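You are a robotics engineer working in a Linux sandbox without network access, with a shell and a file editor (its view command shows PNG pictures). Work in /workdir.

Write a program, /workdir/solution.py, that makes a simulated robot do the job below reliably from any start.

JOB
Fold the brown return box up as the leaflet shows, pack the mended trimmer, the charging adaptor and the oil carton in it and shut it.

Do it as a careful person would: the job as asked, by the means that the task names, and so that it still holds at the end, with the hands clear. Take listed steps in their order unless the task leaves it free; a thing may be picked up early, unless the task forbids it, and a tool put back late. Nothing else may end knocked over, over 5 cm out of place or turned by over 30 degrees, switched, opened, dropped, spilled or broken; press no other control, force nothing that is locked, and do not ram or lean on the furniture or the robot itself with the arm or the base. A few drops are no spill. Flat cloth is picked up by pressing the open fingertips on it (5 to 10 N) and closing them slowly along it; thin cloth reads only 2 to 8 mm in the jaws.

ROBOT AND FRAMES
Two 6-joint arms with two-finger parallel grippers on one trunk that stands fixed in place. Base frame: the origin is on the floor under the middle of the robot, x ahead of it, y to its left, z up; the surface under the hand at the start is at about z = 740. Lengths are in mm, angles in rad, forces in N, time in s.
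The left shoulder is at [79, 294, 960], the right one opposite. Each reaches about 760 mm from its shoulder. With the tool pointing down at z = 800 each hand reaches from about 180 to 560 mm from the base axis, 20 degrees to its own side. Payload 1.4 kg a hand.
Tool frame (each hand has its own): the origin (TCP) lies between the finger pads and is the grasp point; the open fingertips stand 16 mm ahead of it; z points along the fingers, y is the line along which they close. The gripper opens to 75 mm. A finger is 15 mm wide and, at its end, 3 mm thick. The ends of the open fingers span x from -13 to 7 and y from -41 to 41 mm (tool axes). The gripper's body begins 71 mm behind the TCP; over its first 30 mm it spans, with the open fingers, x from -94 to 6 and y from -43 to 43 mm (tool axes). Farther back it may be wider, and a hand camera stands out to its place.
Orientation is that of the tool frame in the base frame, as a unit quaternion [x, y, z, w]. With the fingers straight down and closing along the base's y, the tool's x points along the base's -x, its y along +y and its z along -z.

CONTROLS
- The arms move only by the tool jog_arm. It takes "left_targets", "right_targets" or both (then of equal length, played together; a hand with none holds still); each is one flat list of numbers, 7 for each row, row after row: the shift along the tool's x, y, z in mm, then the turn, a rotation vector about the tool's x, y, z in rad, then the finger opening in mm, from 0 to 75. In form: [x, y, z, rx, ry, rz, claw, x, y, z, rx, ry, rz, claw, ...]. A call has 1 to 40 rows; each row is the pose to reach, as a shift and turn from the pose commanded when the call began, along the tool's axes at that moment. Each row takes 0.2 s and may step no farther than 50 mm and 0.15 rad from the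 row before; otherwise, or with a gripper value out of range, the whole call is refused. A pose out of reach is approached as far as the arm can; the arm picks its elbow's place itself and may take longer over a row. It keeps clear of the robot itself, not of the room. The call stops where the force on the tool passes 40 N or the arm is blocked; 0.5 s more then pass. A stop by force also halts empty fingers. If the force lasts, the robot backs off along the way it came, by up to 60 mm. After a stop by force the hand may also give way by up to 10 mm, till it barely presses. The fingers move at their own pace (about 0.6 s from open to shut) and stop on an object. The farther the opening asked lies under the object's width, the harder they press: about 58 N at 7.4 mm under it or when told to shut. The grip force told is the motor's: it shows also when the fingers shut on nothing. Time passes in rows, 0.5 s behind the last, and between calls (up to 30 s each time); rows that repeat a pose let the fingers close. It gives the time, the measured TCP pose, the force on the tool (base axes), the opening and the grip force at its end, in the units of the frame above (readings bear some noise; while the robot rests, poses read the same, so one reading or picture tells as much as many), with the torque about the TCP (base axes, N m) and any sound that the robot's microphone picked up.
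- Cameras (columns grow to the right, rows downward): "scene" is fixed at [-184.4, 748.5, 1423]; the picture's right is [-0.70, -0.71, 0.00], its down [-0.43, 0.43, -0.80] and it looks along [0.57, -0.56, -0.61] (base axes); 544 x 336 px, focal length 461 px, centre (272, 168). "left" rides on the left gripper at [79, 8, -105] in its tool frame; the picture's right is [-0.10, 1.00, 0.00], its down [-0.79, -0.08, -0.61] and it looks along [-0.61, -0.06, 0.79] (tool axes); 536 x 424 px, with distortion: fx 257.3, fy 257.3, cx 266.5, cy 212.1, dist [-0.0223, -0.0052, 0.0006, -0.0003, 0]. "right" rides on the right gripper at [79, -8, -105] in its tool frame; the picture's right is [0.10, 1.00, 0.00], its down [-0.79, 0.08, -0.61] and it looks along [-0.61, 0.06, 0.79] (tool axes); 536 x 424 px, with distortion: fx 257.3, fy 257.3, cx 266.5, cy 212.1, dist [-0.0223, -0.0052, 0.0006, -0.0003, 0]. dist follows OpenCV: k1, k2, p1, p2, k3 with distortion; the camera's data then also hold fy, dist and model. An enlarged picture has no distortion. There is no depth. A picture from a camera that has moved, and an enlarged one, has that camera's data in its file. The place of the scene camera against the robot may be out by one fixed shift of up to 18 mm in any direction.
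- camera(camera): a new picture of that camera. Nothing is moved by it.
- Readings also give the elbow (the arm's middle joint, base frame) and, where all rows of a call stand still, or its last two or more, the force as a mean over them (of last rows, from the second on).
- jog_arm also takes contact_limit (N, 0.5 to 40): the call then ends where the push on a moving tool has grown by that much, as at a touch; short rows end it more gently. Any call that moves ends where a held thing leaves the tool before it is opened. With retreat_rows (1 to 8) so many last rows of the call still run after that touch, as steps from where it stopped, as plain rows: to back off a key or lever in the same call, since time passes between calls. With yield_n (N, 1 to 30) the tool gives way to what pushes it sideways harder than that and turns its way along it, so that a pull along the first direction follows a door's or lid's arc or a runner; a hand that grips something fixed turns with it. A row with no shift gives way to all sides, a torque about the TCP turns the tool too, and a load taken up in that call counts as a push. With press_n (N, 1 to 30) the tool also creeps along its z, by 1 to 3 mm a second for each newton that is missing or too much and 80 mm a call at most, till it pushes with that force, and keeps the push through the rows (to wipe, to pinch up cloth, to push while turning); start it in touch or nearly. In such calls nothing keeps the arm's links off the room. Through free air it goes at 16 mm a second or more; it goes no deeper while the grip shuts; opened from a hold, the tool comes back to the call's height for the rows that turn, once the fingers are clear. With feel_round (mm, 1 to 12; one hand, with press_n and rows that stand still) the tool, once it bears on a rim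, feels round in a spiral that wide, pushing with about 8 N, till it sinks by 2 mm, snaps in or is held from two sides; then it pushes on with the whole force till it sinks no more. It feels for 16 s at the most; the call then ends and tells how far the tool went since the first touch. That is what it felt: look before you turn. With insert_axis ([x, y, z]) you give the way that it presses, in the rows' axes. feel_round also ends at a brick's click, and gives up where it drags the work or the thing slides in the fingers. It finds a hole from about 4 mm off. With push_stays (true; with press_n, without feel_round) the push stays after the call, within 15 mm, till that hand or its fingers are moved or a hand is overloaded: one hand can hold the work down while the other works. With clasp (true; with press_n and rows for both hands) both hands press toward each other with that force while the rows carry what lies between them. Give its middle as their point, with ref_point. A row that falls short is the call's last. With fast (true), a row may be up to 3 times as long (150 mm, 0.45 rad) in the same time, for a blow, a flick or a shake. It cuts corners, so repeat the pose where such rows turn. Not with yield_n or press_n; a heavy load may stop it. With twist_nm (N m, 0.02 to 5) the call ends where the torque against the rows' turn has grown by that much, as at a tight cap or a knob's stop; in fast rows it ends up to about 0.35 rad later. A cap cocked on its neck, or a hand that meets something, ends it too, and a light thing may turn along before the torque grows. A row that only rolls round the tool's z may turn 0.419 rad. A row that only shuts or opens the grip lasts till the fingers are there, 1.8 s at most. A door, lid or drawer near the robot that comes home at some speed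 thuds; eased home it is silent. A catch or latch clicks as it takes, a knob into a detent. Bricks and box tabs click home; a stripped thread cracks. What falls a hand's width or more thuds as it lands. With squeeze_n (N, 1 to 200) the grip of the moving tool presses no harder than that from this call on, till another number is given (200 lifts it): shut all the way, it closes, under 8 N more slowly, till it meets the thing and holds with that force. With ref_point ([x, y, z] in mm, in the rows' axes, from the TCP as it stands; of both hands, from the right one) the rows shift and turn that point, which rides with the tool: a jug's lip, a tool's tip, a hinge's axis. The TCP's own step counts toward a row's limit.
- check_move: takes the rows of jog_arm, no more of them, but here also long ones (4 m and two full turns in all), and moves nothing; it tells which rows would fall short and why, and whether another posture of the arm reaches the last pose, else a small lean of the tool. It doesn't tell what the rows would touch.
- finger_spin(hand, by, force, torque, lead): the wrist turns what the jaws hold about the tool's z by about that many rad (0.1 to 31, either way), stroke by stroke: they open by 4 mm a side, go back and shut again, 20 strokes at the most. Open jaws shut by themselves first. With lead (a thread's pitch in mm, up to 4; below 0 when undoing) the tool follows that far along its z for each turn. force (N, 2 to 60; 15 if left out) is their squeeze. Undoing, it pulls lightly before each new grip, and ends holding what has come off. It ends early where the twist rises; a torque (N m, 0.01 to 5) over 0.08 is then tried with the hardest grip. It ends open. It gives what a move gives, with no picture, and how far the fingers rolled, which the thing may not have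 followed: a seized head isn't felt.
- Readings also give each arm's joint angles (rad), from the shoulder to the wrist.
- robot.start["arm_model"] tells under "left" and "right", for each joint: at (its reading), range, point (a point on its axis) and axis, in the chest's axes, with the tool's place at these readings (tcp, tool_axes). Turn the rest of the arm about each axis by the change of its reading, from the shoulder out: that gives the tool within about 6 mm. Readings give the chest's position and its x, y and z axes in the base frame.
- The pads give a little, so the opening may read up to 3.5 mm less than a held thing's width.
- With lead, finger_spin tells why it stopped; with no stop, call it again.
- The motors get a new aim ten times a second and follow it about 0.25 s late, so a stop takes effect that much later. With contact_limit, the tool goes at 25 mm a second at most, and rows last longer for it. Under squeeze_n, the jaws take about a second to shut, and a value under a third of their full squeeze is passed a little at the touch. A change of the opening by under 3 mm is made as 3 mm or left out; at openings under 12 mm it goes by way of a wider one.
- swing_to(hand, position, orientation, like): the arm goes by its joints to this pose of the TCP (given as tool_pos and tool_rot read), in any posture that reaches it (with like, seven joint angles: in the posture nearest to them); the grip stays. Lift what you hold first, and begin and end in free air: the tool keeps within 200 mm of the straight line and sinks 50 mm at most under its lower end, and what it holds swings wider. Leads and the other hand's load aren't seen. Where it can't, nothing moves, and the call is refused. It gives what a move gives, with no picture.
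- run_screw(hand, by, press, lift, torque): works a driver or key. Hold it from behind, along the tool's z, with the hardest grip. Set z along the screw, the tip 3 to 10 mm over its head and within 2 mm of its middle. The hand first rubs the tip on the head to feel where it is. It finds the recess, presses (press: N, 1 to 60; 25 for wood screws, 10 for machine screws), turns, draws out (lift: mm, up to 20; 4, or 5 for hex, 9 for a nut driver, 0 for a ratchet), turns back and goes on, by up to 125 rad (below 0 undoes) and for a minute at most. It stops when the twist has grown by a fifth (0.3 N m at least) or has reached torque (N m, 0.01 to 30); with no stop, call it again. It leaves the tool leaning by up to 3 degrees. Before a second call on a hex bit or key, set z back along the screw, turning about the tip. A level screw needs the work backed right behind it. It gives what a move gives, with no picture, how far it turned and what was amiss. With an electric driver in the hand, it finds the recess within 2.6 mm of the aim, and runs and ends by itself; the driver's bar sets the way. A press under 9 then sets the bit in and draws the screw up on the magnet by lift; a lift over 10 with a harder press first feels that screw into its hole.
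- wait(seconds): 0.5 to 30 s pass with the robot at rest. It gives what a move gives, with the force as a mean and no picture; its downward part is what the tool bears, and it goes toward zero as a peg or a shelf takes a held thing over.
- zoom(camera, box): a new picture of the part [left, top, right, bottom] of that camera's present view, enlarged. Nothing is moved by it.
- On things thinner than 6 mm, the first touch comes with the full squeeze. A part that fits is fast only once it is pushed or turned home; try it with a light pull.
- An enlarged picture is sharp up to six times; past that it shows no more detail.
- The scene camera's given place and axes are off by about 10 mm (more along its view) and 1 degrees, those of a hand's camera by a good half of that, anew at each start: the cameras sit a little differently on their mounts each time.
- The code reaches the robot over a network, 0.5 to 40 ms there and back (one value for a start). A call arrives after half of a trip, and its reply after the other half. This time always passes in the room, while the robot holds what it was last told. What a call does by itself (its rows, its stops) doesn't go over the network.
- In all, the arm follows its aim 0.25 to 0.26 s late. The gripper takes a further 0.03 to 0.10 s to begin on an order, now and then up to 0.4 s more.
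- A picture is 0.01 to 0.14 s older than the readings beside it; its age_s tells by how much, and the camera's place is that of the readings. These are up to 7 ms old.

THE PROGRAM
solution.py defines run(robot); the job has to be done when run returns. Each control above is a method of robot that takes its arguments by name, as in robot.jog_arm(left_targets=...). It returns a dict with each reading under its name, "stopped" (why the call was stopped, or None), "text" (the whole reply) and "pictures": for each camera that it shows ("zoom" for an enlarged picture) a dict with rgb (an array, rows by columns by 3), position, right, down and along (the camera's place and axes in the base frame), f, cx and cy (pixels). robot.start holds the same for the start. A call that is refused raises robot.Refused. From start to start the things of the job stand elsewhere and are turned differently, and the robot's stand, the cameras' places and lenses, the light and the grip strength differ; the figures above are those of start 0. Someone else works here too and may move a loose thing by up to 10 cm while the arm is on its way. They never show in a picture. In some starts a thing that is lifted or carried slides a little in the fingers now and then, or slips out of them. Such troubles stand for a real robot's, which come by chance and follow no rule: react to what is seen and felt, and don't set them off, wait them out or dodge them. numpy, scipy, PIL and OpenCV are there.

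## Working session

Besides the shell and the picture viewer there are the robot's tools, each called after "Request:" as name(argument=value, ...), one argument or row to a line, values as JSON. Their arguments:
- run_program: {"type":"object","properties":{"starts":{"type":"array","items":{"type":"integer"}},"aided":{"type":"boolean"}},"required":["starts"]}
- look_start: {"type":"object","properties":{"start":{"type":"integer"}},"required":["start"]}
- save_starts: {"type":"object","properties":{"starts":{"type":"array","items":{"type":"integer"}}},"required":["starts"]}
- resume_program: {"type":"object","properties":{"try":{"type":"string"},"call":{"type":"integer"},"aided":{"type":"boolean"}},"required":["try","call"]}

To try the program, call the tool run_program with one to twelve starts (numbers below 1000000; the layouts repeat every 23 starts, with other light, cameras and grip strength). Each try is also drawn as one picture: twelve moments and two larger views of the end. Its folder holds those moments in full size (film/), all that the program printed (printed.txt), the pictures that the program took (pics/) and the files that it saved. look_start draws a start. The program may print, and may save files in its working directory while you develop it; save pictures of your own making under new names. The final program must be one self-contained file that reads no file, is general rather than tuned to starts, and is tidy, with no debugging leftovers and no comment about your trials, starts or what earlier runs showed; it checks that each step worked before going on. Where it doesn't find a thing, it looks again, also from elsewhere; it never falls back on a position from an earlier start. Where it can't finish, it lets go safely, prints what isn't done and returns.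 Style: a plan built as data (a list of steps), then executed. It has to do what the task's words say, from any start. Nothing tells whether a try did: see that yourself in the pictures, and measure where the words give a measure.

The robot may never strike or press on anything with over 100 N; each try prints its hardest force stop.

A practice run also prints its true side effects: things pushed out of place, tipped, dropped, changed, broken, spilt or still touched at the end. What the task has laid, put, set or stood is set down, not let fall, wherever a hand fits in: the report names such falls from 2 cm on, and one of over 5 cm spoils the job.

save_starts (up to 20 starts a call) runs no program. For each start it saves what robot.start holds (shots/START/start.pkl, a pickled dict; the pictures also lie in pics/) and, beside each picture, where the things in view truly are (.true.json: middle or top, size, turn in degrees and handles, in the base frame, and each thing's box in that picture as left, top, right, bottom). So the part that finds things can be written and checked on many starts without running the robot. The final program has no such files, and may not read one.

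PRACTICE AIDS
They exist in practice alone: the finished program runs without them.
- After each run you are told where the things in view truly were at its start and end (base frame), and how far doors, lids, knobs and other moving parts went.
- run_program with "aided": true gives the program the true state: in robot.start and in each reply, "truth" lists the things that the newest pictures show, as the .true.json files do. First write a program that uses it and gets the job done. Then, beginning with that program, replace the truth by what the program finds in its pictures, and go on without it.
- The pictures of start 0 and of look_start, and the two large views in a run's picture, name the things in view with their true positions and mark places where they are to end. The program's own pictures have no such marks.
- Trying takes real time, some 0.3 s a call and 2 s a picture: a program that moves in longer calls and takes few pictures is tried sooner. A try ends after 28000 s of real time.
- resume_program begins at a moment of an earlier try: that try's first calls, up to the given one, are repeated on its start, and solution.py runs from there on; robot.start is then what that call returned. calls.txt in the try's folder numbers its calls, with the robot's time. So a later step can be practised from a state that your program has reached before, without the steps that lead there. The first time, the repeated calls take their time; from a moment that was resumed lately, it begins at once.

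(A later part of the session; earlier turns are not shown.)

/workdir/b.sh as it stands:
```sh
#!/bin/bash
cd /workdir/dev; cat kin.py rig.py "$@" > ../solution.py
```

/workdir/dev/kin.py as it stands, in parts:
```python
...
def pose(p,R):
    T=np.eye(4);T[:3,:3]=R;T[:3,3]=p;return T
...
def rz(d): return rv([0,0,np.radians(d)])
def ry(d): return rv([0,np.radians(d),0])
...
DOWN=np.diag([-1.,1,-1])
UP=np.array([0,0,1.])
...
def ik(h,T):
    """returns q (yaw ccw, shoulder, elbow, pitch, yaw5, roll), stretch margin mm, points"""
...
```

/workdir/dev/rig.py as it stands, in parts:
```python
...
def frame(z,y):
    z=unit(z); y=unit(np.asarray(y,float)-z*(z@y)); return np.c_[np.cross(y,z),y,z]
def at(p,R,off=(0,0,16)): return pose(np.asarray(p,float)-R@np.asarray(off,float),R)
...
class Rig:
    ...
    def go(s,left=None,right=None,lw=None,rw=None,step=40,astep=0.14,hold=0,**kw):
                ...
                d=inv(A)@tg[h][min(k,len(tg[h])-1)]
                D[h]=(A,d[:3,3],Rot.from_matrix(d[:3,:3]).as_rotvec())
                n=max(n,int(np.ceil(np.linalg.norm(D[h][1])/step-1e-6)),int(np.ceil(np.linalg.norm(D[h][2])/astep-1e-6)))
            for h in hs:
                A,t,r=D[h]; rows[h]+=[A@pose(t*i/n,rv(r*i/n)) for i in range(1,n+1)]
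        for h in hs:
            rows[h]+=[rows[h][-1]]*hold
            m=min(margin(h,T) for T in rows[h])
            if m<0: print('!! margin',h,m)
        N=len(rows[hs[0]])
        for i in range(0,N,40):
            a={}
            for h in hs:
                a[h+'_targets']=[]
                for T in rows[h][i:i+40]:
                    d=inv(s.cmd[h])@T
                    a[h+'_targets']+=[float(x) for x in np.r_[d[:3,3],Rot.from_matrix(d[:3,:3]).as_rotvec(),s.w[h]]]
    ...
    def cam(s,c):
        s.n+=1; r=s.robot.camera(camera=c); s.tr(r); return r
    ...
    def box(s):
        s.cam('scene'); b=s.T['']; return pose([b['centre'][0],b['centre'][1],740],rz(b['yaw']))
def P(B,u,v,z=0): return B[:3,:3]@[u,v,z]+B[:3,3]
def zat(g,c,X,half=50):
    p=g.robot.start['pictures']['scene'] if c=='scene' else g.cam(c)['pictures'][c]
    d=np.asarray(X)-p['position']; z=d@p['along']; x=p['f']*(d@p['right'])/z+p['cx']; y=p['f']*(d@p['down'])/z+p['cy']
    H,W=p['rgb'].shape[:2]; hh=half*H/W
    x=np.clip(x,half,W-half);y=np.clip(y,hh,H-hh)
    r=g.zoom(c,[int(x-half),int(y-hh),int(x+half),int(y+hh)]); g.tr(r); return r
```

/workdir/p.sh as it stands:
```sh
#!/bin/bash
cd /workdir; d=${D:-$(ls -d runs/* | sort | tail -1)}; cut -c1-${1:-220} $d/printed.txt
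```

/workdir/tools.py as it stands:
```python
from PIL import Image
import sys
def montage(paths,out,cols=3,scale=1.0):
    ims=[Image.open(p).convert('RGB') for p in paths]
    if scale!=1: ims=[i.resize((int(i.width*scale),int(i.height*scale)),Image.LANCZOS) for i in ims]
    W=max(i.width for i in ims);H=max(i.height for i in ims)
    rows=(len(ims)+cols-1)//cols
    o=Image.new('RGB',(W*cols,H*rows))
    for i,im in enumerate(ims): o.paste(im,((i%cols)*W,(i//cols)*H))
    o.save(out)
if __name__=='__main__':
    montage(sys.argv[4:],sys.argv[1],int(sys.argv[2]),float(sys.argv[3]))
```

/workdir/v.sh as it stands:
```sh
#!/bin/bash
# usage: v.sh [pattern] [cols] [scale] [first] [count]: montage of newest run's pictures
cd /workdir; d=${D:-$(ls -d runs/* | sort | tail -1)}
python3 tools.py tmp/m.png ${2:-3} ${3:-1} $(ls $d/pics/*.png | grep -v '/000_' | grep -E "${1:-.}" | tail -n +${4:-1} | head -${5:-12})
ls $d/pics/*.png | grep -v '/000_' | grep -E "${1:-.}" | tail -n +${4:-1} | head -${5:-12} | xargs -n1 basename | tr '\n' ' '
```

Request:
run_program(
  starts=[4],
  aided=true,
)

```text
start 4: the program ran to its end; ended at 25 s after 25 calls; force stops 0; side effects: return box is still touched; return box right side is still touched; picture: runs/006_start4/film.png
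truly, at the start (base frame, mm): brown return box middle [388.0, 132.0, 741.0], turned 8.0 degrees; mended trimmer middle [464.0, -161.0, 752.0], turned -176.0 degrees; brown return box inside top [388.0, 134.0, 743.0], turned 8.0 degrees; charging adaptor middle [319.0, -219.0, 752.0], turned 29.0 degrees; oil carton middle [435.0, -299.0, 752.0], turned 94.0 degrees; brown return box left side middle [262.0, 113.0, 741.0], turned to 0.0 degrees (shut 90.0, open 0.0); brown return box left front ear middle [279.0, 2.0, 741.0], turned to -0.0 degrees (shut 90.0, open 0.0); brown return box inner wall middle [413.0, -36.0, 741.0], turned to -0.0 degrees (shut 90.0, open 0.0); brown return box front wall middle [405.0, 21.0, 741.0], turned to -0.0 degrees (shut 90.0, open 0.0); brown return box wall top middle [409.0, -8.0, 741.0], turned to -0.0 degrees (shut 90.0, open 0.0); brown return box left back ear middle [246.0, 224.0, 741.0], turned to 0.0 degrees (shut 90.0, open 0.0); brown return box back wall middle [372.0, 243.0, 741.0], turned to -0.0 degrees (shut 90.0, open 0.0); brown return box right side middle [514.0, 151.0, 741.0], turned to 0.0 degrees (shut 90.0, open 0.0); brown return box right front ear middle [530.0, 39.0, 741.0], turned to -0.0 degrees (shut 90.0, open 0.0); brown return box left lid wing middle [240.0, 335.0, 741.0], turned to 0.0 degrees (shut 90.0, open 0.0); brown return box lid middle [356.0, 349.0, 741.0], turned to 0.0 degrees (shut 90.0, open 0.0)
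truly, at the end (base frame, mm): brown return box middle [390.0, 132.0, 741.0], turned 9.0 degrees; mended trimmer middle [464.0, -161.0, 752.0], turned -176.0 degrees; brown return box inside top [389.0, 134.0, 743.0], turned 9.0 degrees; charging adaptor middle [319.0, -219.0, 752.0], turned 29.0 degrees; oil carton middle [435.0, -299.0, 752.0], turned 94.0 degrees; brown return box right side middle [515.0, 151.0, 742.0], turned to 0.1 degrees (shut 90.0, open 0.0); brown return box right back ear middle [499.0, 261.0, 742.0], turned to 0.1 degrees (shut 90.0, open 0.0); brown return box right front ear middle [532.0, 39.0, 742.0], turned to 0.0 degrees (shut 90.0, open 0.0); brown return box back wall middle [373.0, 243.0, 741.0], turned to 0.0 degrees (shut 90.0, open 0.0); brown return box front wall middle [406.0, 21.0, 742.0], turned to 0.0 degrees (shut 90.0, open 0.0); brown return box wall top middle [411.0, -8.0, 742.0], turned to 0.0 degrees (shut 90.0, open 0.0); brown return box inner wall middle [415.0, -36.0, 742.0], turned to 0.0 degrees (shut 90.0, open 0.0); brown return box right lid wing middle [472.0, 369.0, 742.0], turned to 0.1 degrees (shut 90.0, open 0.0); leaflet middle [789.0, 165.0, 873.0], turned -85.0 degrees; brown return box lid middle [357.0, 349.0, 742.0], turned to -0.0 degrees (shut 90.0, open 0.0); brown return box left side middle [264.0, 113.0, 742.0], turned to 0.0 degrees (shut 90.0, open 0.0)
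truly, parts that move: brown return box left side turns from 90 (shut) to 0 (open) degrees: 0 at the start, 0 to 0 on the way, 0 at the end; brown return box left front ear turns from 90 (shut) to 0 (open) degrees: -0 at the start, -0 to -0 on the way, -0 at the end; brown return box inner wall turns from 90 (shut) to 0 (open) degrees: -0 at the start, -0 to -0 on the way, 0 at the end; brown return box front wall turns from 90 (shut) to 0 (open) degrees: -0 at the start, -0 to -0 on the way, 0 at the end; brown return box wall top turns from 90 (shut) to 0 (open) degrees: -0 at the start, -0 to -0 on the way, 0 at the end; brown return box left back ear turns from 90 (shut) to 0 (open) degrees: 0 at the start, 0 to 0 on the way, 0 at the end; brown return box back wall turns from 90 (shut) to 0 (open) degrees: -0 at the start, -0 to -0 on the way, 0 at the end; brown return box right side turns from 90 (shut) to 0 (open) degrees: 0 at the start, 0 to 8.2 on the way, 0.1 at the end
1   box ([388.0, 132.0, 741.0], 8.0, 0) {}
[-23.1  63.8  58.5  57.7  90.   58.9]
2 l cmd [510.8 149.3 784.7] err [1.  0.1 0.3] [-0.1 -0.3  0.3] F [-2.8  0.8  0.5] w 74.9 
2 r cmd [ 330. -400. 1000.] err [0.3 0.1 0.6] [-0.5 -0.1 -0.1] F [-1.4  0.9 -0.6] w 74.9 
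3 l cmd [510.8 149.3 742.7] err [ 1.2 -0.4 15.9] [-0.1 -0.3  0.4] F [-1.4  0.2  5.6] w 74.9 
4   box ([388.0, 132.0, 741.0], 8.0, 0) {}
5   box ([388.0, 132.0, 741.0], 8.0, 0) {}
6 l cmd [509.3 149.1 742.9] err [ 3.8 -0.8 15.5] [ 0.  -0.9  0.1] F [ 1.7 -1.2  4.6] w 59.8 
7   box ([389.0, 132.0, 741.0], 9.0, 0) {}
8   box ([389.0, 132.0, 741.0], 9.0, 0) {}
9 l cmd [506.  148.6 746.8] err [ 4.1 -1.3 16.2] [-0.5 -0.5  0.1] F [1.1 0.2 6.3] w 56.3 
10   box ([389.0, 132.0, 741.0], 9.0, 0) {'rs': 8.2}
11 l cmd [501.9 148.  750.2] err [ 7.1 -1.4 17.3] [ 0.  -1.3  0. ] F [ 0.5 -1.4  7.1] w 51.4 
12   box ([386.0, 132.0, 741.0], 8.0, 0) {}
13 l cmd [497.3 147.4 751.5] err [ 8.2 -1.7 18. ] [ 0.3 -2.1  0.2] F [-0.8 -0.5  6.8] w 46.5 
14   box ([387.0, 132.0, 741.0], 8.0, 0) {}
15 l cmd [497.2 147.3 748.1] err [ 9.3 -1.4 17.6] [ 0.4 -2.7  0. ] F [-1.9  0.   5.9] w 36.4 
16   box ([389.0, 132.0, 741.0], 9.0, 0) {}
17 l cmd [493.5 146.8 744.8] err [11.6 -1.6 16.6] [-0.  -3.2 -0.1] F [-1.5  1.   4.2] w 20.3 
18   box ([393.0, 132.0, 741.0], 9.0, 0) {}
19 l cmd [488.5 146.1 744. ] err [12.6 -0.7 16.1] [ 0.4 -3.4 -0.2] F [-0.8  1.6  3. ] w 4.5 
20   box ([395.0, 132.0, 741.0], 9.0, 0) {}
21   box ([395.0, 132.0, 741.0], 9.0, 0) {}
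22 l cmd [523.2 151.  744. ] err [ 5.8 -1.9 16.4] [ 0.2 -2.2  0.2] F [-1.5  0.8  4.7] w 74.9 
23   box ([390.0, 132.0, 741.0], 9.0, 0) {}
24   box ([390.0, 132.0, 741.0], 9.0, 0) {}
```

```bash
cd /workdir; ./p.sh; ./v.sh zoom 3 1
```

```text
1   box ([388.0, 132.0, 741.0], 8.0, 0) {}
[-23.1  63.8  58.5  57.7  90.   58.9]
2 l cmd [510.8 149.3 784.7] err [1.  0.1 0.3] [-0.1 -0.3  0.3] F [-2.8  0.8  0.5] w 74.9 
2 r cmd [ 330. -400. 1000.] err [0.3 0.1 0.6] [-0.5 -0.1 -0.1] F [-1.4  0.9 -0.6] w 74.9 
3 l cmd [510.8 149.3 742.7] err [ 1.2 -0.4 15.9] [-0.1 -0.3  0.4] F [-1.4  0.2  5.6] w 74.9 
4   box ([388.0, 132.0, 741.0], 8.0, 0) {}
5   box ([388.0, 132.0, 741.0], 8.0, 0) {}
6 l cmd [509.3 149.1 742.9] err [ 3.8 -0.8 15.5] [ 0.  -0.9  0.1] F [ 1.7 -1.2  4.6] w 59.8 
7   box ([389.0, 132.0, 741.0], 9.0, 0) {}
8   box ([389.0, 132.0, 741.0], 9.0, 0) {}
9 l cmd [506.  148.6 746.8] err [ 4.1 -1.3 16.2] [-0.5 -0.5  0.1] F [1.1 0.2 6.3] w 56.3 
10   box ([389.0, 132.0, 741.0], 9.0, 0) {'rs': 8.2}
11 l cmd [501.9 148.  750.2] err [ 7.1 -1.4 17.3] [ 0.  -1.3  0. ] F [ 0.5 -1.4  7.1] w 51.4 
12   box ([386.0, 132.0, 741.0], 8.0, 0) {}
13 l cmd [497.3 147.4 751.5] err [ 8.2 -1.7 18. ] [ 0.3 -2.1  0.2] F [-0.8 -0.5  6.8] w 46.5 
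14   box ([387.0, 132.0, 741.0], 8.0, 0) {}
15 l cmd [497.2 147.3 748.1] err [ 9.3 -1.4 17.6] [ 0.4 -2.7  0. ] F [-1.9  0.   5.9] w 36.4 
16   box ([389.0, 132.0, 741.0], 9.0, 0) {}
17 l cmd [493.5 146.8 744.8] err [11.6 -1.6 16.6] [-0.  -3.2 -0.1] F [-1.5  1.   4.2] w 20.3 
18   box ([393.0, 132.0, 741.0], 9.0, 0) {}
19 l cmd [488.5 146.1 744. ] err [12.6 -0.7 16.1] [ 0.4 -3.4 -0.2] F [-0.8  1.6  3. ] w 4.5 
20   box ([395.0, 132.0, 741.0], 9.0, 0) {}
21   box ([395.0, 132.0, 741.0], 9.0, 0) {}
22 l cmd [523.2 151.  744. ] err [ 5.8 -1.9 16.4] [ 0.2 -2.2  0.2] F [-1.5  0.8  4.7] w 74.9 
23   box ([390.0, 132.0, 741.0], 9.0, 0) {}
24   box ([390.0, 132.0, 741.0], 9.0, 0) {}
004_zoom.png 008_zoom.png 011_zoom.png 013_zoom.png 015_zoom.png 017_zoom.png 020_zoom.png 022_zoom.png 025_zoom.png 028_zoom.png 
```

View /workdir/tmp/m.png

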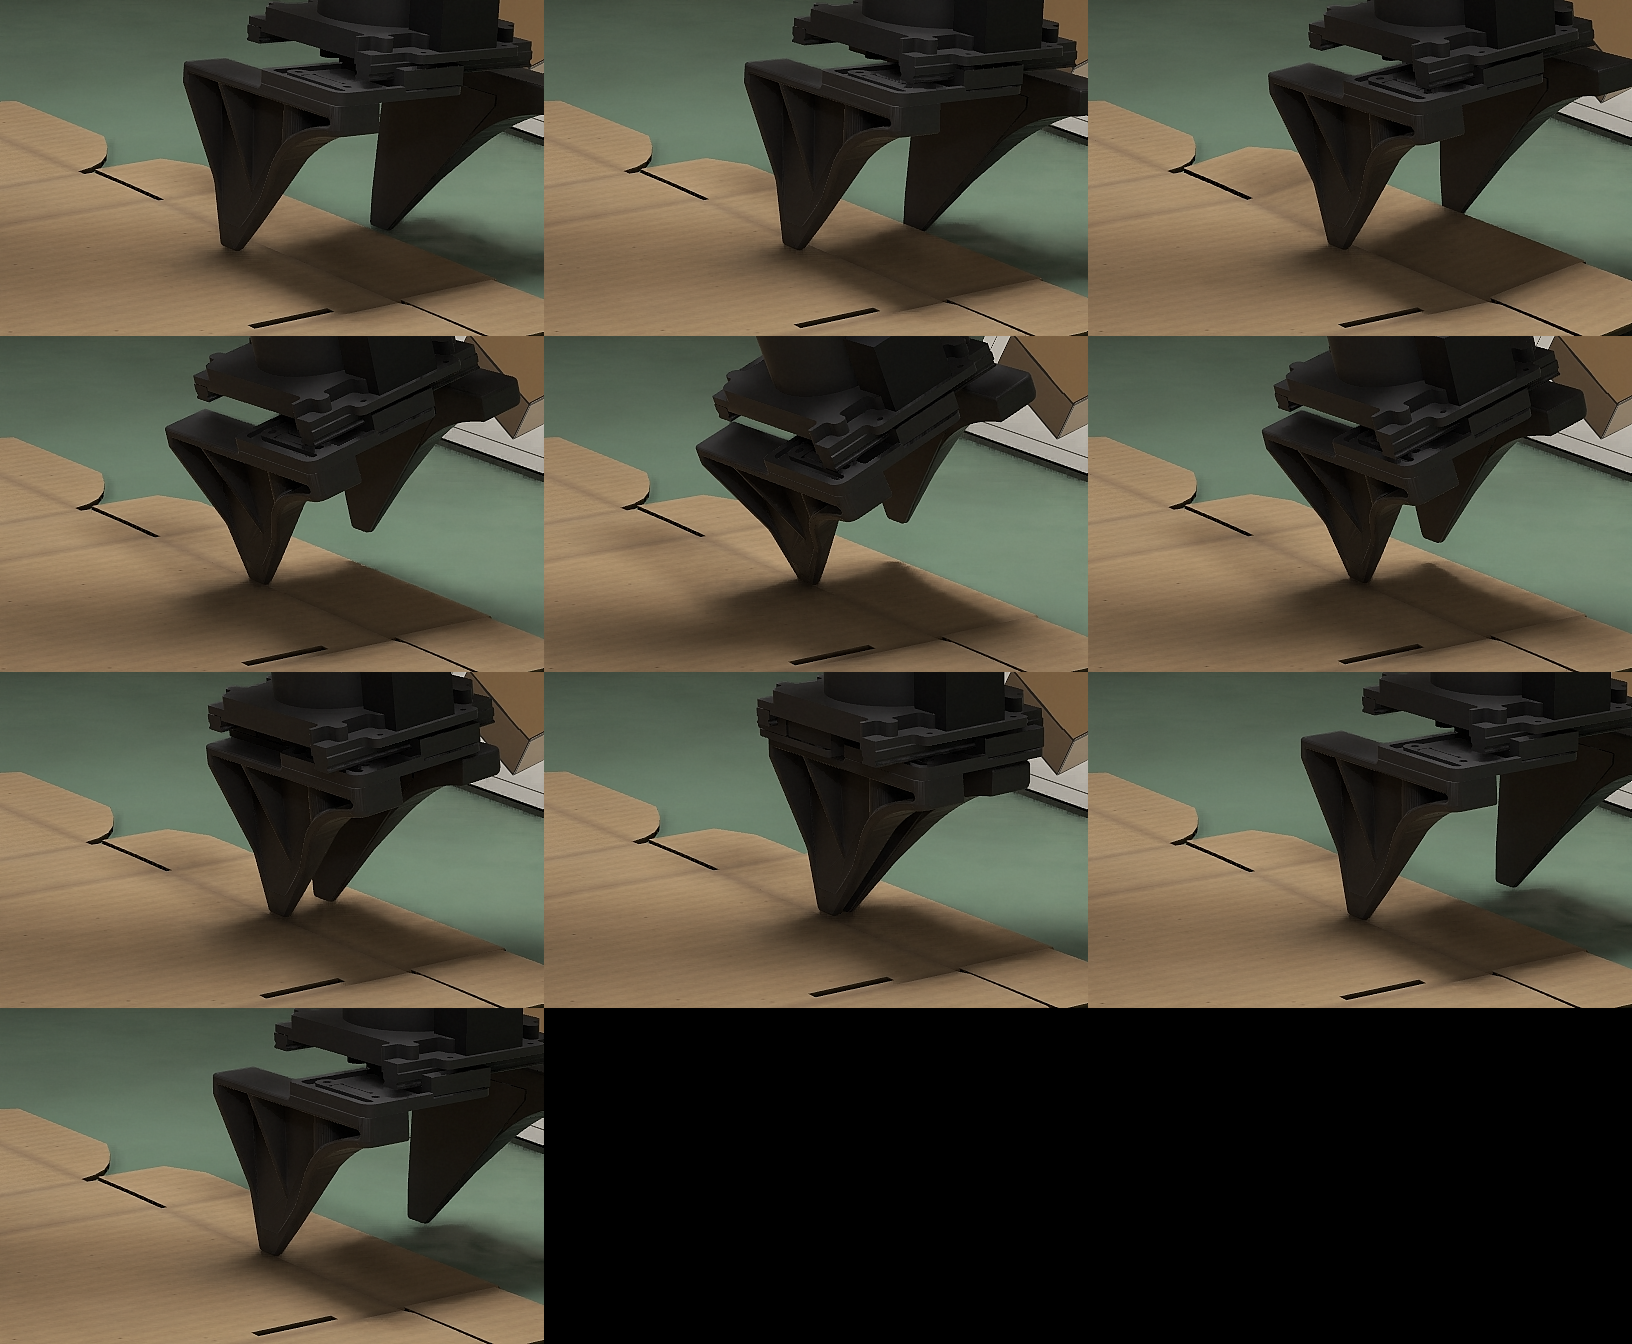

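```bash
cd /workdir; cat > dev/e3.py <<'E'
def run(robot):
    g=Rig(robot)
    B=g.box()
    n=-B[:3,0]
    def T(u,z,deg,w):
        a=np.radians(deg)
        R=frame(-UP*np.cos(a)-n*np.sin(a),-n)
        return at(P(B,u,0,z),R,(0,-w/2,16))
    X=P(B,120,0,25)
    g.go(left=T(84,30,-3,75),right=pose([330,-400,1000],DOWN),hold=1)
    g.go(left=T(84,-28,-3,75),step=10,hold=1)
    zat(g,'scene',X)
    g.go(lw=0,hold=6,squeeze_n=7)
    print(g.r['left_finger_force'])
    zat(g,'scene',X)
    w=g.r['left_width']
    g.go(left=T(84,-28,15,w),astep=0.08,hold=0)
    zat(g,'scene',X)
    g.go(left=T(84,-28,35,w-4),astep=0.08,hold=0)
    zat(g,'scene',X)
    g.go(left=T(90,-28,20,30),astep=0.08,hold=0)
    zat(g,'scene',X)
    g.go(left=T(96,-28,0,10),astep=0.08,hold=0)
    zat(g,'scene',X)
    g.go(left=T(96,-20,0,75),lw=75,hold=4)
    zat(g,'scene',X)
    robot.wait(seconds=10)
    zat(g,'scene',X)
E
./b.sh e3.py
```

```text
(no output)
```

Request:
run_program(
  starts=[4],
  aided=true,
)

```text
start 4: the program ran to its end; ended at 29 s after 18 calls; force stops 0; side effects: return box right side is still touched; picture: runs/007_start4/film.png
truly, at the start (base frame, mm): brown return box middle [388.0, 132.0, 741.0], turned 8.0 degrees; mended trimmer middle [464.0, -161.0, 752.0], turned -176.0 degrees; brown return box inside top [388.0, 134.0, 743.0], turned 8.0 degrees; charging adaptor middle [319.0, -219.0, 752.0], turned 29.0 degrees; oil carton middle [435.0, -299.0, 752.0], turned 94.0 degrees; brown return box left side middle [262.0, 113.0, 741.0], turned to 0.0 degrees (shut 90.0, open 0.0); brown return box left front ear middle [279.0, 2.0, 741.0], turned to -0.0 degrees (shut 90.0, open 0.0); brown return box inner wall middle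 [413.0, -36.0, 741.0], turned to -0.0 degrees (shut 90.0, open 0.0); brown return box front wall middle [405.0, 21.0, 741.0], turned to -0.0 degrees (shut 90.0, open 0.0); brown return box wall top middle [409.0, -8.0, 741.0], turned to -0.0 degrees (shut 90.0, open 0.0); brown return box left back ear middle [246.0, 224.0, 741.0], turned to 0.0 degrees (shut 90.0, open 0.0); brown return box back wall middle [372.0, 243.0, 741.0], turned to -0.0 degrees (shut 90.0, open 0.0); brown return box right side middle [514.0, 151.0, 741.0], turned to 0.0 degrees (shut 90.0, open 0.0); brown return box right front ear middle [530.0, 39.0, 741.0], turned to -0.0 degrees (shut 90.0, open 0.0); brown return box left lid wing middle [240.0, 335.0, 741.0], turned to 0.0 degrees (shut 90.0, open 0.0); brown return box lid middle [356.0, 349.0, 741.0], turned to 0.0 degrees (shut 90.0, open 0.0)
truly, at the end (base frame, mm): brown return box middle [389.0, 131.0, 741.0], turned 9.0 degrees; mended trimmer middle [464.0, -161.0, 752.0], turned -176.0 degrees; brown return box inside top [389.0, 133.0, 743.0], turned 9.0 degrees; charging adaptor middle [319.0, -219.0, 752.0], turned 29.0 degrees; oil carton middle [435.0, -299.0, 752.0], turned 94.0 degrees; brown return box right side middle [515.0, 150.0, 741.0], turned to 0.0 degrees (shut 90.0, open 0.0); brown return box right back ear middle [498.0, 261.0, 742.0], turned to 0.1 degrees (shut 90.0, open 0.0); brown return box right front ear middle [531.0, 39.0, 742.0], turned to 0.1 degrees (shut 90.0, open 0.0); brown return box back wall middle [372.0, 242.0, 741.0], turned to 0.0 degrees (shut 90.0, open 0.0); brown return box front wall middle [406.0, 20.0, 742.0], turned to 0.0 degrees (shut 90.0, open 0.0); brown return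 box wall top middle [410.0, -9.0, 742.0], turned to -0.0 degrees (shut 90.0, open 0.0); brown return box right lid wing middle [471.0, 369.0, 742.0], turned to 0.0 degrees (shut 90.0, open 0.0); brown return box inner wall middle [414.0, -37.0, 742.0], turned to -0.0 degrees (shut 90.0, open 0.0); leaflet middle [789.0, 165.0, 873.0], turned -85.0 degrees; brown return box lid middle [356.0, 348.0, 742.0], turned to -0.0 degrees (shut 90.0, open 0.0); brown return box left side middle [263.0, 112.0, 742.0], turned to 0.0 degrees (shut 90.0, open 0.0)
truly, parts that move: brown return box left side turns from 90 (shut) to 0 (open) degrees: 0 at the start, 0 to 0 on the way, 0 at the end; brown return box left front ear turns from 90 (shut) to 0 (open) degrees: -0 at the start, -0 to -0 on the way, -0 at the end; brown return box inner wall turns from 90 (shut) to 0 (open) degrees: -0 at the start, -0 to -0 on the way, -0 at the end; brown return box front wall turns from 90 (shut) to 0 (open) degrees: -0 at the start, -0 to 0.3 on the way, 0 at the end; brown return box wall top turns from 90 (shut) to 0 (open) degrees: -0 at the start, -0 to -0 on the way, -0 at the end; brown return box left back ear turns from 90 (shut) to 0 (open) degrees: 0 at the start, 0 to 0 on the way, 0 at the end; brown return box back wall turns from 90 (shut) to 0 (open) degrees: -0 at the start, -0 to 0.1 on the way, 0 at the end; brown return box right side turns from 90 (shut) to 0 (open) degrees: 0 at the start, 0 to 1.6 on the way, 0 at the end
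1   box ([388.0, 132.0, 741.0], 8.0, 0) {}
2 l cmd [509.1 149.  784. ] err [ 0.5 -0.4  0.9] [-0.1 -0.4  0.1] F [-3.   0.8  0.5] w 74.9 
2 r cmd [ 330. -400. 1000.] err [-0.2 -0.4  0. ] [-0.5 -0.1 -0.2] F [-1.1  0.7 -0.5] w 74.9 
3 l cmd [509.1 149.  726. ] err [ 1.5 -1.  32.2] [ 0.  -0.6  0.3] F [ 0.4 -1.7 10.6] w 74.5 
4   box ([388.0, 132.0, 741.0], 8.0, 0) {}
5 l cmd [509.1 149.  726. ] err [ 8.9 -1.8 32. ] [-0.  -2.1  0.2] F [ 0.  -0.3  9.5] w 40.9 
4.1
6   box ([387.0, 131.0, 741.0], 8.0, 0) {'rs': 1.6}
7 l cmd [486.6 145.9 732.7] err [19.8 -3.3 31.8] [ 0.1 -4.5  0.2] F [-1.  1. 10.] w 27.6 
8   box ([389.0, 131.0, 741.0], 9.0, 0) {}
9 l cmd [477.1 144.5 735.7] err [16.  -3.9 24.1] [-0.4 -4.9  0.7] F [-0.1 -1.2  5.2] w 0.0 
10   box ([392.0, 131.0, 741.0], 9.0, 0) {}
11 l cmd [485.7 145.7 732.2] err [13.  -2.8 27.2] [ 1.1 -4.2  0.1] F [-4.9  1.9  8.9] w 0.0 
12   box ([392.0, 131.0, 741.0], 9.0, 0) {}
13 l cmd [488.  146.1 728. ] err [16.2 -1.8 30.7] [ 0.8 -4.5 -0.2] F [-3.7  1.3  9.1] w 0.0 
14   box ([392.0, 131.0, 741.0], 9.0, 0) {}
15 l cmd [520.2 150.6 736. ] err [16.5 -1.6 25.7] [-0.1 -4.   0.1] F [-2.   0.9  6.6] w 74.5 
16   box ([389.0, 131.0, 741.0], 9.0, 0) {}
17   box ([389.0, 131.0, 741.0], 9.0, 0) {}
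```

```bash
cd /workdir; ./v.sh zoom 4 0.7
```

```text
004_zoom.png 007_zoom.png 009_zoom.png 011_zoom.png 013_zoom.png 016_zoom.png 018_zoom.png 021_zoom.png 
```

View /workdir/tmp/m.png

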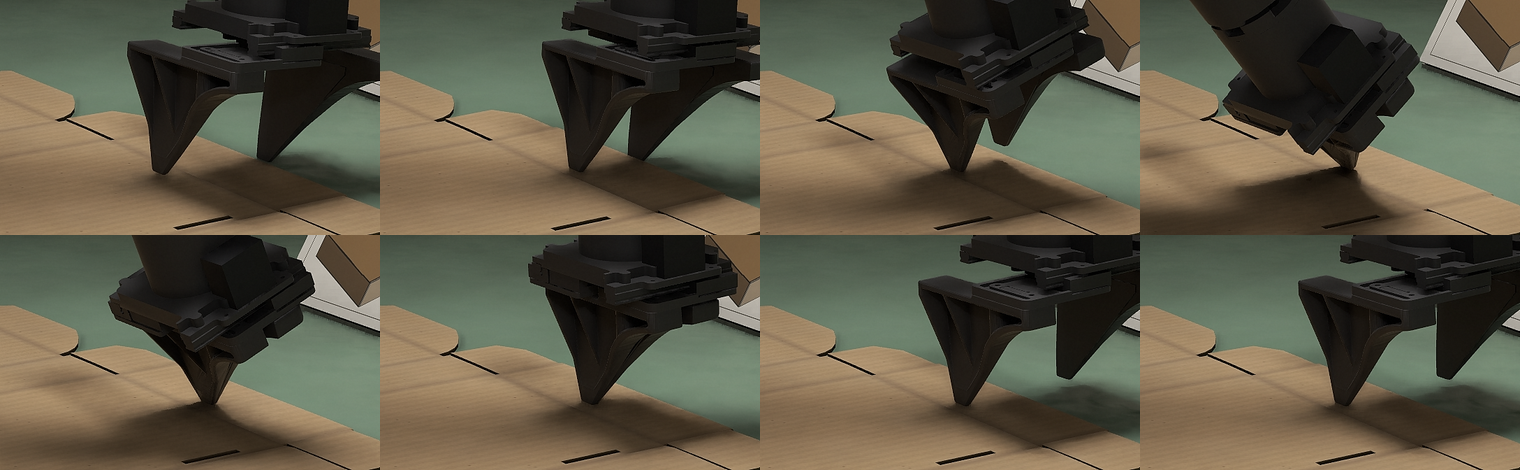

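```bash
cd /workdir; cat > dev/e4.py <<'E'
def run(robot):
    g=Rig(robot)
    B=g.box()
    n=B[:3,0]
    def T(u,z,deg,v=0):
        a=np.radians(deg)
        R=frame(-UP*np.cos(a)+n*np.sin(a),n)
        return at(P(B,u,v,z),R,(0,-37.5,16))
    Rh=rz(-20)@ry(-15)@DOWN
    g.go(left=at(P(B,85,0,40),Rh),lw=0,right=pose([300,-150,900],rz(50)@DOWN))
    g.go(left=at(P(B,85,0,-35),Rh),step=10)
    for deg in (0,20,40):
        print(np.degrees(ik('right',T(-165,0,deg))[0]))
        g.go(right=T(-165,40,deg))
        g.go(right=T(-165,-3,deg),step=10,hold=1)
        g.go(right=T(-138,-2,deg),step=5,hold=1)
        g.cam('right')
        for th in (10,20,30):
            t=np.radians(th)
            g.go(right=T(-101.5-36*np.cos(t),51*np.sin(t),deg),step=3)
            g.cam('right')
        g.go(right=T(-170,30,deg))
        g.cam('right')
E
./b.sh e4.py
```

```text
(no output)
```

Request:
run_program(
  starts=[1],
  aided=true,
)

```text
start 1: the program ran to its end; ended at 24 s after 39 calls; force stops 0; side effects: return box is still touched; picture: runs/008_start1/film.png
truly, at the start (base frame, mm): brown return box middle [450.0, 99.0, 741.0], turned 2.0 degrees; mended trimmer middle [507.0, -148.0, 752.0], turned 16.0 degrees; brown return box inside top [450.0, 100.0, 743.0], turned 2.0 degrees; charging adaptor middle [376.0, -335.0, 752.0], turned 177.0 degrees; oil carton middle [569.0, -307.0, 752.0], turned -99.0 degrees; brown return box left front ear middle [327.0, -18.0, 741.0], turned to -0.0 degrees (shut 90.0, open 0.0); brown return box left side middle [323.0, 94.0, 741.0], turned to 0.0 degrees (shut 90.0, open 0.0); brown return box left back ear middle [320.0, 206.0, 741.0], turned to 0.0 degrees (shut 90.0, open 0.0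); brown return box front wall middle [454.0, -14.0, 741.0], turned to -0.0 degrees (shut 90.0, open 0.0); brown return box wall top middle [455.0, -43.0, 741.0], turned to -0.0 degrees (shut 90.0, open 0.0); brown return box inner wall middle [456.0, -71.0, 741.0], turned to -0.0 degrees (shut 90.0, open 0.0); brown return box back wall middle [447.0, 211.0, 741.0], turned to -0.0 degrees (shut 90.0, open 0.0); brown return box left lid wing middle [326.0, 317.0, 741.0], turned to 0.0 degrees (shut 90.0, open 0.0); brown return box right front ear middle [581.0, -9.0, 741.0], turned to -0.0 degrees (shut 90.0, open 0.0); brown return box right side middle [578.0, 103.0, 741.0], turned to 0.0 degrees (shut 90.0, open 0.0); brown return box lid middle [443.0, 318.0, 741.0], turned to 0.0 degrees (shut 90.0, open 0.0)
truly, at the end (base frame, mm): brown return box middle [451.0, 98.0, 741.0], turned 2.0 degrees; mended trimmer middle [507.0, -148.0, 752.0], turned 16.0 degrees; brown return box inside top [451.0, 100.0, 743.0], turned 2.0 degrees; charging adaptor middle [376.0, -335.0, 752.0], turned 177.0 degrees; oil carton middle [569.0, -307.0, 752.0], turned -99.0 degrees; brown return box right side middle [578.0, 103.0, 741.0], turned to 0.0 degrees (shut 90.0, open 0.0); brown return box left side middle [324.0, 94.0, 742.0], turned to 0.0 degrees (shut 90.0, open 0.0); brown return box left front ear middle [328.0, -19.0, 742.0], turned to -0.0 degrees (shut 90.0, open 0.0); brown return box right front ear middle [582.0, -10.0, 742.0], turned to 0.0 degrees (shut 90.0, open 0.0); brown return box front wall middle [455.0, -14.0, 742.0], turned to 0.0 degrees (shut 90.0, open 0.0); brown return box back wall middle [447.0, 211.0, 741.0], turned to 0.0 degrees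 (shut 90.0, open 0.0); brown return box wall top middle [456.0, -43.0, 742.0], turned to -0.0 degrees (shut 90.0, open 0.0); brown return box inner wall middle [457.0, -71.0, 742.0], turned to -0.0 degrees (shut 90.0, open 0.0); brown return box left back ear middle [320.0, 206.0, 741.0], turned to 0.0 degrees (shut 90.0, open 0.0); brown return box right lid wing middle [560.0, 325.0, 741.0], turned to 0.0 degrees (shut 90.0, open 0.0); brown return box lid middle [443.0, 318.0, 742.0], turned to -0.0 degrees (shut 90.0, open 0.0)
truly, parts that move: brown return box left front ear turns from 90 (shut) to 0 (open) degrees: -0 at the start, -0 to -0 on the way, -0 at the end; brown return box left side turns from 90 (shut) to 0 (open) degrees: 0 at the start, 0 to 0 on the way, 0 at the end; brown return box left back ear turns from 90 (shut) to 0 (open) degrees: 0 at the start, 0 to 0 on the way, 0 at the end; brown return box front wall turns from 90 (shut) to 0 (open) degrees: -0 at the start, -0 to -0 on the way, 0 at the end; brown return box wall top turns from 90 (shut) to 0 (open) degrees: -0 at the start, -0 to -0 on the way, -0 at the end; brown return box inner wall turns from 90 (shut) to 0 (open) degrees: -0 at the start, -0 to -0 on the way, -0 at the end; brown return box back wall turns from 90 (shut) to 0 (open) degrees: -0 at the start, -0 to -0 on the way, 0 at the end; brown return box left lid wing turns from 90 (shut) to 0 (open) degrees: 0 at the start, 0 to 0 on the way, 0 at the end
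85871277
26 r cmd [309.9  94.1 797.9] err [ 29.9 -33.5  -2.8] [-2.4 17.9 17.7] F [ 1.8  0.7 -0.2] w 75.0  right hand out of reach, approached as far as the arm can: row 1 (row 1: joint 6 at its end (1 is at the shoulder); short by 11.0 mm and 0.105 rad)
27   box ([451.0, 98.0, 741.0], 2.0, 0) {}
[ 68.2  38.8 114.5   8.   54.  150.1]
!! margin right -32.134480718869014
28 r cmd [303.5  93.9 816.4] err [ 37.1 -33.6 -21. ] [-6.3 36.9 17.3] F [0.6 1.5 0. ] w 75.0  right hand out of reach, approached as far as the arm can: row 1 (row 1: joint 6 at its end (1 is at the shoulder); short by 8.0 mm and 0.105 rad)
!! margin right -32.134480718868986
29 r cmd [303.5  93.9 773.4] err [ 37.  -34.3  21.3] [-5.8 36.1 17.4] F [ 1.   0.6 -0.9] w 75.0  right hand out of reach, approached as far as the arm can: row 1 (row 1: joint 6 at its end (1 is at the shoulder); short by 9.0 mm and 0.105 rad)
!! margin right -27.88321539211589
30 r cmd [330.5  94.8 774.4] err [ 10.7 -35.5  19.4] [-5.9 35.6 17.4] F [ 0.2  0.8 -0.3] w 75.0  right hand out of reach, approached as far as the arm can: row 1 (row 1: joint 6 at its end (1 is at the shoulder); short by 5.0 mm and 0.07 rad)
31   box ([451.0, 98.0, 741.0], 2.0, 0) {}
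!! margin right -27.726288435436036
32 r cmd [331.6  94.9 785.2] err [ 11.9 -36.4   8.8] [-5.8 34.9 17.3] F [0.4 0.9 0.7] w 75.0  right hand out of reach, approached as far as the arm can: row 1 (row 1: joint 6 at its end (1 is at the shoulder); short by 3.0 mm and 0.052 rad)
33   box ([451.0, 98.0, 741.0], 2.0, 0) {}
!! margin right -27.48399508188337
34 r cmd [333.2  94.9 793.8] err [ 10.4 -35.6   0.3] [-5.8 34.2 17.5] F [ 0.5  1.  -0.7] w 75.0  right hand out of reach, approached as far as the arm can: row 1 (row 1: joint 6 at its end (1 is at the shoulder); short by 4.0 mm and 0.052 rad)
35   box ([451.0, 98.0, 741.0], 2.0, 0) {}
!! margin right -27.09137433764062
36 r cmd [335.8  95.  801.9] err [  8.9 -36.8  -7.6] [-5.7 33.5 17.3] F [-0.2  0.7 -0.9] w 75.0  right hand out of reach, approached as far as the arm can: row 1 (row 1: joint 6 at its end (1 is at the shoulder); short by 3.0 mm and 0.035 rad)
37   box ([451.0, 98.0, 741.0], 2.0, 0) {}
!! margin right -32.96521909156821
38 r cmd [298.5  93.7 806.4] err [ 45.5 -35.1 -12.4] [-5.6 33.5 17.4] F [ 0.7  1.6 -0.2] w 75.0  right hand out of reach, approached as far as the arm can: row 1 (row 1: joint 6 at its end (1 is at the shoulder); short by 12.0 mm and 0.122 rad)
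39   box ([451.0, 98.0, 741.0], 2.0, 0) {}
```

```bash
cd /workdir; ./p.sh 200 | head -30; ./v.sh right 5 0.6 1 15
```

```text
1   box ([450.0, 99.0, 741.0], 2.0, 0) {}
2 l cmd [531.1 103.4 795.5] err [-1.3  0.2  0. ] [ 0.1 -0.1  0.3] F [-9.2  3.4  0.7] w 0.0 
2 r cmd [ 300. -150.  900.] err [1.1 0.2 1.9] [ 0.  -0.  -0.3] F [-0.2 -0.7  1.8] w 75.0 
3 l cmd [531.1 103.4 720.5] err [ 1.  -2.  38.5] [ 0.1 -0.4  0.2] F [-9.1  3.7 13.3] w 0.0 
[ 53.   50.5  84.7  44.8  90.  141. ]
!! margin right -23.0348245560043
4 r cmd [322.6  94.6 796. ] err [ -2.6 -36.2  15.4] [-0.1  0.1 19.6] F [-0.7 -2.1 -0.5] w 75.0  right hand out of reach, approached as far as the arm can: row 16 (row 16: joint 6 at its end (1 is at t
!! margin right -23.0348245560043
5 r cmd [322.6  94.6 753. ] err [ -2.  -35.8  57.8] [-0.1  0.1 19.6] F [-0.6 -0.7  0.1] w 75.0  right hand out of reach, approached as far as the arm can: row 1 (row 1: joint 6 at its end (1 is at the
!! margin right -20.399488118939832
6 r cmd [349.6  95.5 754. ] err [-26.7 -36.1  53.3] [-0.1  0.1 19.2] F [-1.6 -1.5  0.3] w 75.0  right hand out of reach, approached as far as the arm can: row 2 (row 2: joint 6 at its end (1 is at the
7   box ([451.0, 98.0, 741.0], 2.0, 0) {}
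!! margin right -20.301399361259914
8 r cmd [350.6  95.5 764.9] err [-25.4 -35.7  39.1] [ 0.3  0.3 18.8] F [-1.  -0.4  1.8] w 75.0  right hand out of reach, approached as far as the arm can: row 2 (row 2: joint 6 at its end (1 is at the
9   box ([451.0, 98.0, 741.0], 2.0, 0) {}
!! margin right -20.149819636287944
10 r cmd [352.2  95.6 773.4] err [-23.4 -33.6  29.6] [ 0.6  0.1 18.6] F [-2.5 -2.2  0.8] w 75.0  right hand out of reach, approached as far as the arm can: row 2 (row 2: joint 6 at its end (1 is at th
11   box ([451.0, 98.0, 741.0], 2.0, 0) {}
!! margin right -19.903846445976896
12 r cmd [354.9  95.7 781.5] err [-22.1 -34.6  20.5] [ 0.7  0.3 18.1] F [-0.5  0.2  1. ] w 75.0  right hand out of reach, approached as far as the arm can: row 2 (row 2: joint 6 at its end (1 is at th
13   box ([451.0, 98.0, 741.0], 2.0, 0) {}
!! margin right -23.54574568875976
14 r cmd [317.6  94.4 786. ] err [ 15.2 -33.3  16. ] [ 0.7  0.3 18.1] F [-1.7 -1.6 -0.2] w 75.0  right hand out of reach, approached as far as the arm can: row 1 (row 1: joint 6 at its end (1 is at th
15   box ([451.0, 98.0, 741.0], 2.0, 0) {}
[ 60.2  41.2 102.5  25.5  73.1 146.6]
!! margin right -28.60346908757846
16 r cmd [314.8  94.3 807.9] err [ 19.7 -32.   -6.4] [-3.  19.9 18.1] F [ 2.7  2.8 -0.8] w 75.0  right hand out of reach, approached as far as the arm can: row 1 (row 1: joint 6 at its end (1 is at th
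!! margin right -28.60346908757846
17 r cmd [314.8  94.3 764.9] err [ 19.7 -31.8  35.6] [-3.  19.7 17.9] F [-0.2  1.5  0.2] w 75.0  right hand out of reach, approached as far as the arm can: row 1 (row 1: joint 6 at its end (1 is at th
!! margin right -25.370738638049414
008_right.png 010_right.png 012_right.png 014_right.png 017_right.png 021_right.png 023_right.png 025_right.png 028_right.png 030_right.png 034_right.png 036_right.png 038_right.png 041_right.png 043_right.png 
```

View /workdir/tmp/m.png

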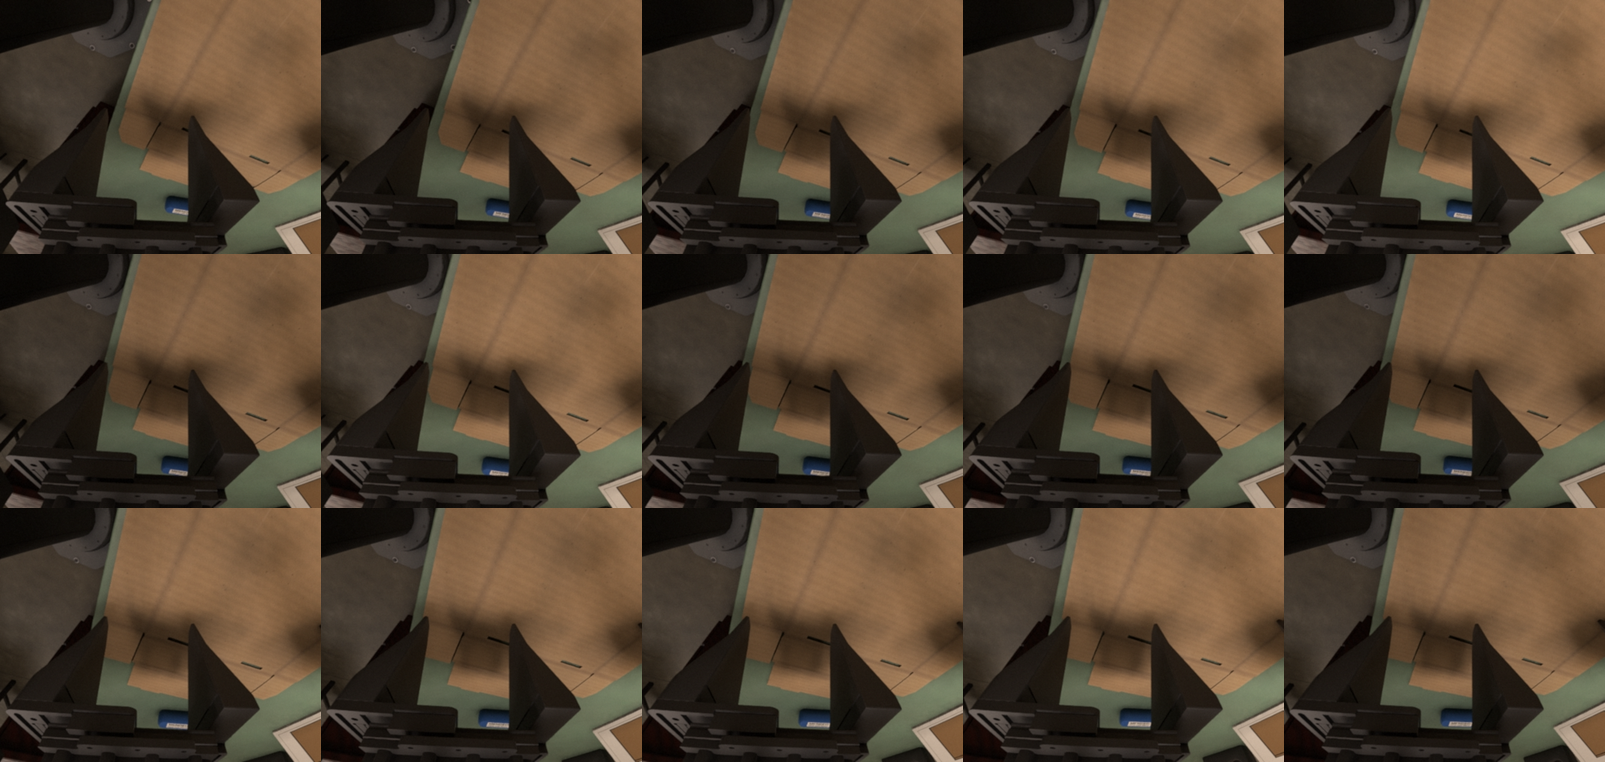

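```bash
cd /workdir; python3 - <<'E'
s=open('dev/rig.py').read()
s=s.replace("if m<0: print('!! margin',h,m)","if m<-0.5: raise RuntimeError(f'margin {h} {m} {np.degrees(ik(h,rows[h][-1])[0])}')")
s="_LOG=open('log.txt','w',buffering=1)\n_print=print\ndef print(*a): _print(*a,file=_LOG)\n"+s
open('dev/rig.py','w').write(s)
s=open('dev/e4.py').read()
s=s.replace("n*np.sin(a),n)","n*np.sin(a),-n)").replace("(0,-37.5,16)","(0,37.5,16)")
open('dev/e4.py','w').write(s)
E
sed -i 's#printed.txt#log.txt#' p.sh; ./b.sh e4.py
```

```text
(no output)
```

Request:
run_program(
  starts=[1],
  aided=true,
)

```text
start 1: the program ran to its end; ended at 22 s after 39 calls; force stops 0; side effects: return box is still touched; picture: runs/009_start1/film.png
truly, at the start (base frame, mm): brown return box middle [450.0, 99.0, 741.0], turned 2.0 degrees; mended trimmer middle [507.0, -148.0, 752.0], turned 16.0 degrees; brown return box inside top [450.0, 100.0, 743.0], turned 2.0 degrees; charging adaptor middle [376.0, -335.0, 752.0], turned 177.0 degrees; oil carton middle [569.0, -307.0, 752.0], turned -99.0 degrees; brown return box left front ear middle [327.0, -18.0, 741.0], turned to -0.0 degrees (shut 90.0, open 0.0); brown return box left side middle [323.0, 94.0, 741.0], turned to 0.0 degrees (shut 90.0, open 0.0); brown return box left back ear middle [320.0, 206.0, 741.0], turned to 0.0 degrees (shut 90.0, open 0.0); brown return box front wall middle [454.0, -14.0, 741.0], turned to -0.0 degrees (shut 90.0, open 0.0); brown return box wall top middle [455.0, -43.0, 741.0], turned to -0.0 degrees (shut 90.0, open 0.0); brown return box inner wall middle [456.0, -71.0, 741.0], turned to -0.0 degrees (shut 90.0, open 0.0); brown return box back wall middle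 [447.0, 211.0, 741.0], turned to -0.0 degrees (shut 90.0, open 0.0); brown return box left lid wing middle [326.0, 317.0, 741.0], turned to 0.0 degrees (shut 90.0, open 0.0); brown return box right front ear middle [581.0, -9.0, 741.0], turned to -0.0 degrees (shut 90.0, open 0.0); brown return box right side middle [578.0, 103.0, 741.0], turned to 0.0 degrees (shut 90.0, open 0.0); brown return box lid middle [443.0, 318.0, 741.0], turned to 0.0 degrees (shut 90.0, open 0.0)
truly, at the end (base frame, mm): brown return box middle [451.0, 98.0, 741.0], turned 2.0 degrees; mended trimmer middle [507.0, -148.0, 752.0], turned 16.0 degrees; brown return box inside top [451.0, 100.0, 743.0], turned 2.0 degrees; charging adaptor middle [376.0, -335.0, 752.0], turned 177.0 degrees; oil carton middle [569.0, -307.0, 752.0], turned -99.0 degrees; brown return box right side middle [578.0, 103.0, 741.0], turned to 0.0 degrees (shut 90.0, open 0.0); brown return box left front ear middle [328.0, -19.0, 742.0], turned to -0.0 degrees (shut 90.0, open 0.0); brown return box right front ear middle [582.0, -10.0, 742.0], turned to 0.0 degrees (shut 90.0, open 0.0); brown return box back wall middle [447.0, 211.0, 741.0], turned to 0.0 degrees (shut 90.0, open 0.0); brown return box left side middle [324.0, 94.0, 742.0], turned to 0.0 degrees (shut 90.0, open 0.0); brown return box front wall middle [455.0, -14.0, 742.0], turned to 0.0 degrees (shut 90.0, open 0.0); brown return box wall top middle [456.0, -43.0, 742.0], turned to -0.0 degrees (shut 90.0, open 0.0); brown return box inner wall middle [457.0, -71.0, 742.0], turned to -0.0 degrees (shut 90.0, open 0.0); brown return box right lid wing middle [560.0, 325.0, 741.0], turned to 0.0 degrees (shut 90.0, open 0.0); brown return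 box lid middle [443.0, 318.0, 742.0], turned to -0.0 degrees (shut 90.0, open 0.0); brown return box left back ear middle [320.0, 206.0, 741.0], turned to 0.0 degrees (shut 90.0, open 0.0)
truly, parts that move: brown return box left front ear turns from 90 (shut) to 0 (open) degrees: -0 at the start, -0 to -0 on the way, -0 at the end; brown return box left side turns from 90 (shut) to 0 (open) degrees: 0 at the start, 0 to 0 on the way, 0 at the end; brown return box left back ear turns from 90 (shut) to 0 (open) degrees: 0 at the start, 0 to 0 on the way, 0 at the end; brown return box front wall turns from 90 (shut) to 0 (open) degrees: -0 at the start, -0 to -0 on the way, 0 at the end; brown return box wall top turns from 90 (shut) to 0 (open) degrees: -0 at the start, -0 to -0 on the way, -0 at the end; brown return box inner wall turns from 90 (shut) to 0 (open) degrees: -0 at the start, -0 to -0 on the way, -0 at the end; brown return box back wall turns from 90 (shut) to 0 (open) degrees: -0 at the start, -0 to -0 on the way, 0 at the end; brown return box left lid wing turns from 90 (shut) to 0 (open) degrees: 0 at the start, 0 to 0 on the way, 0 at the end
```

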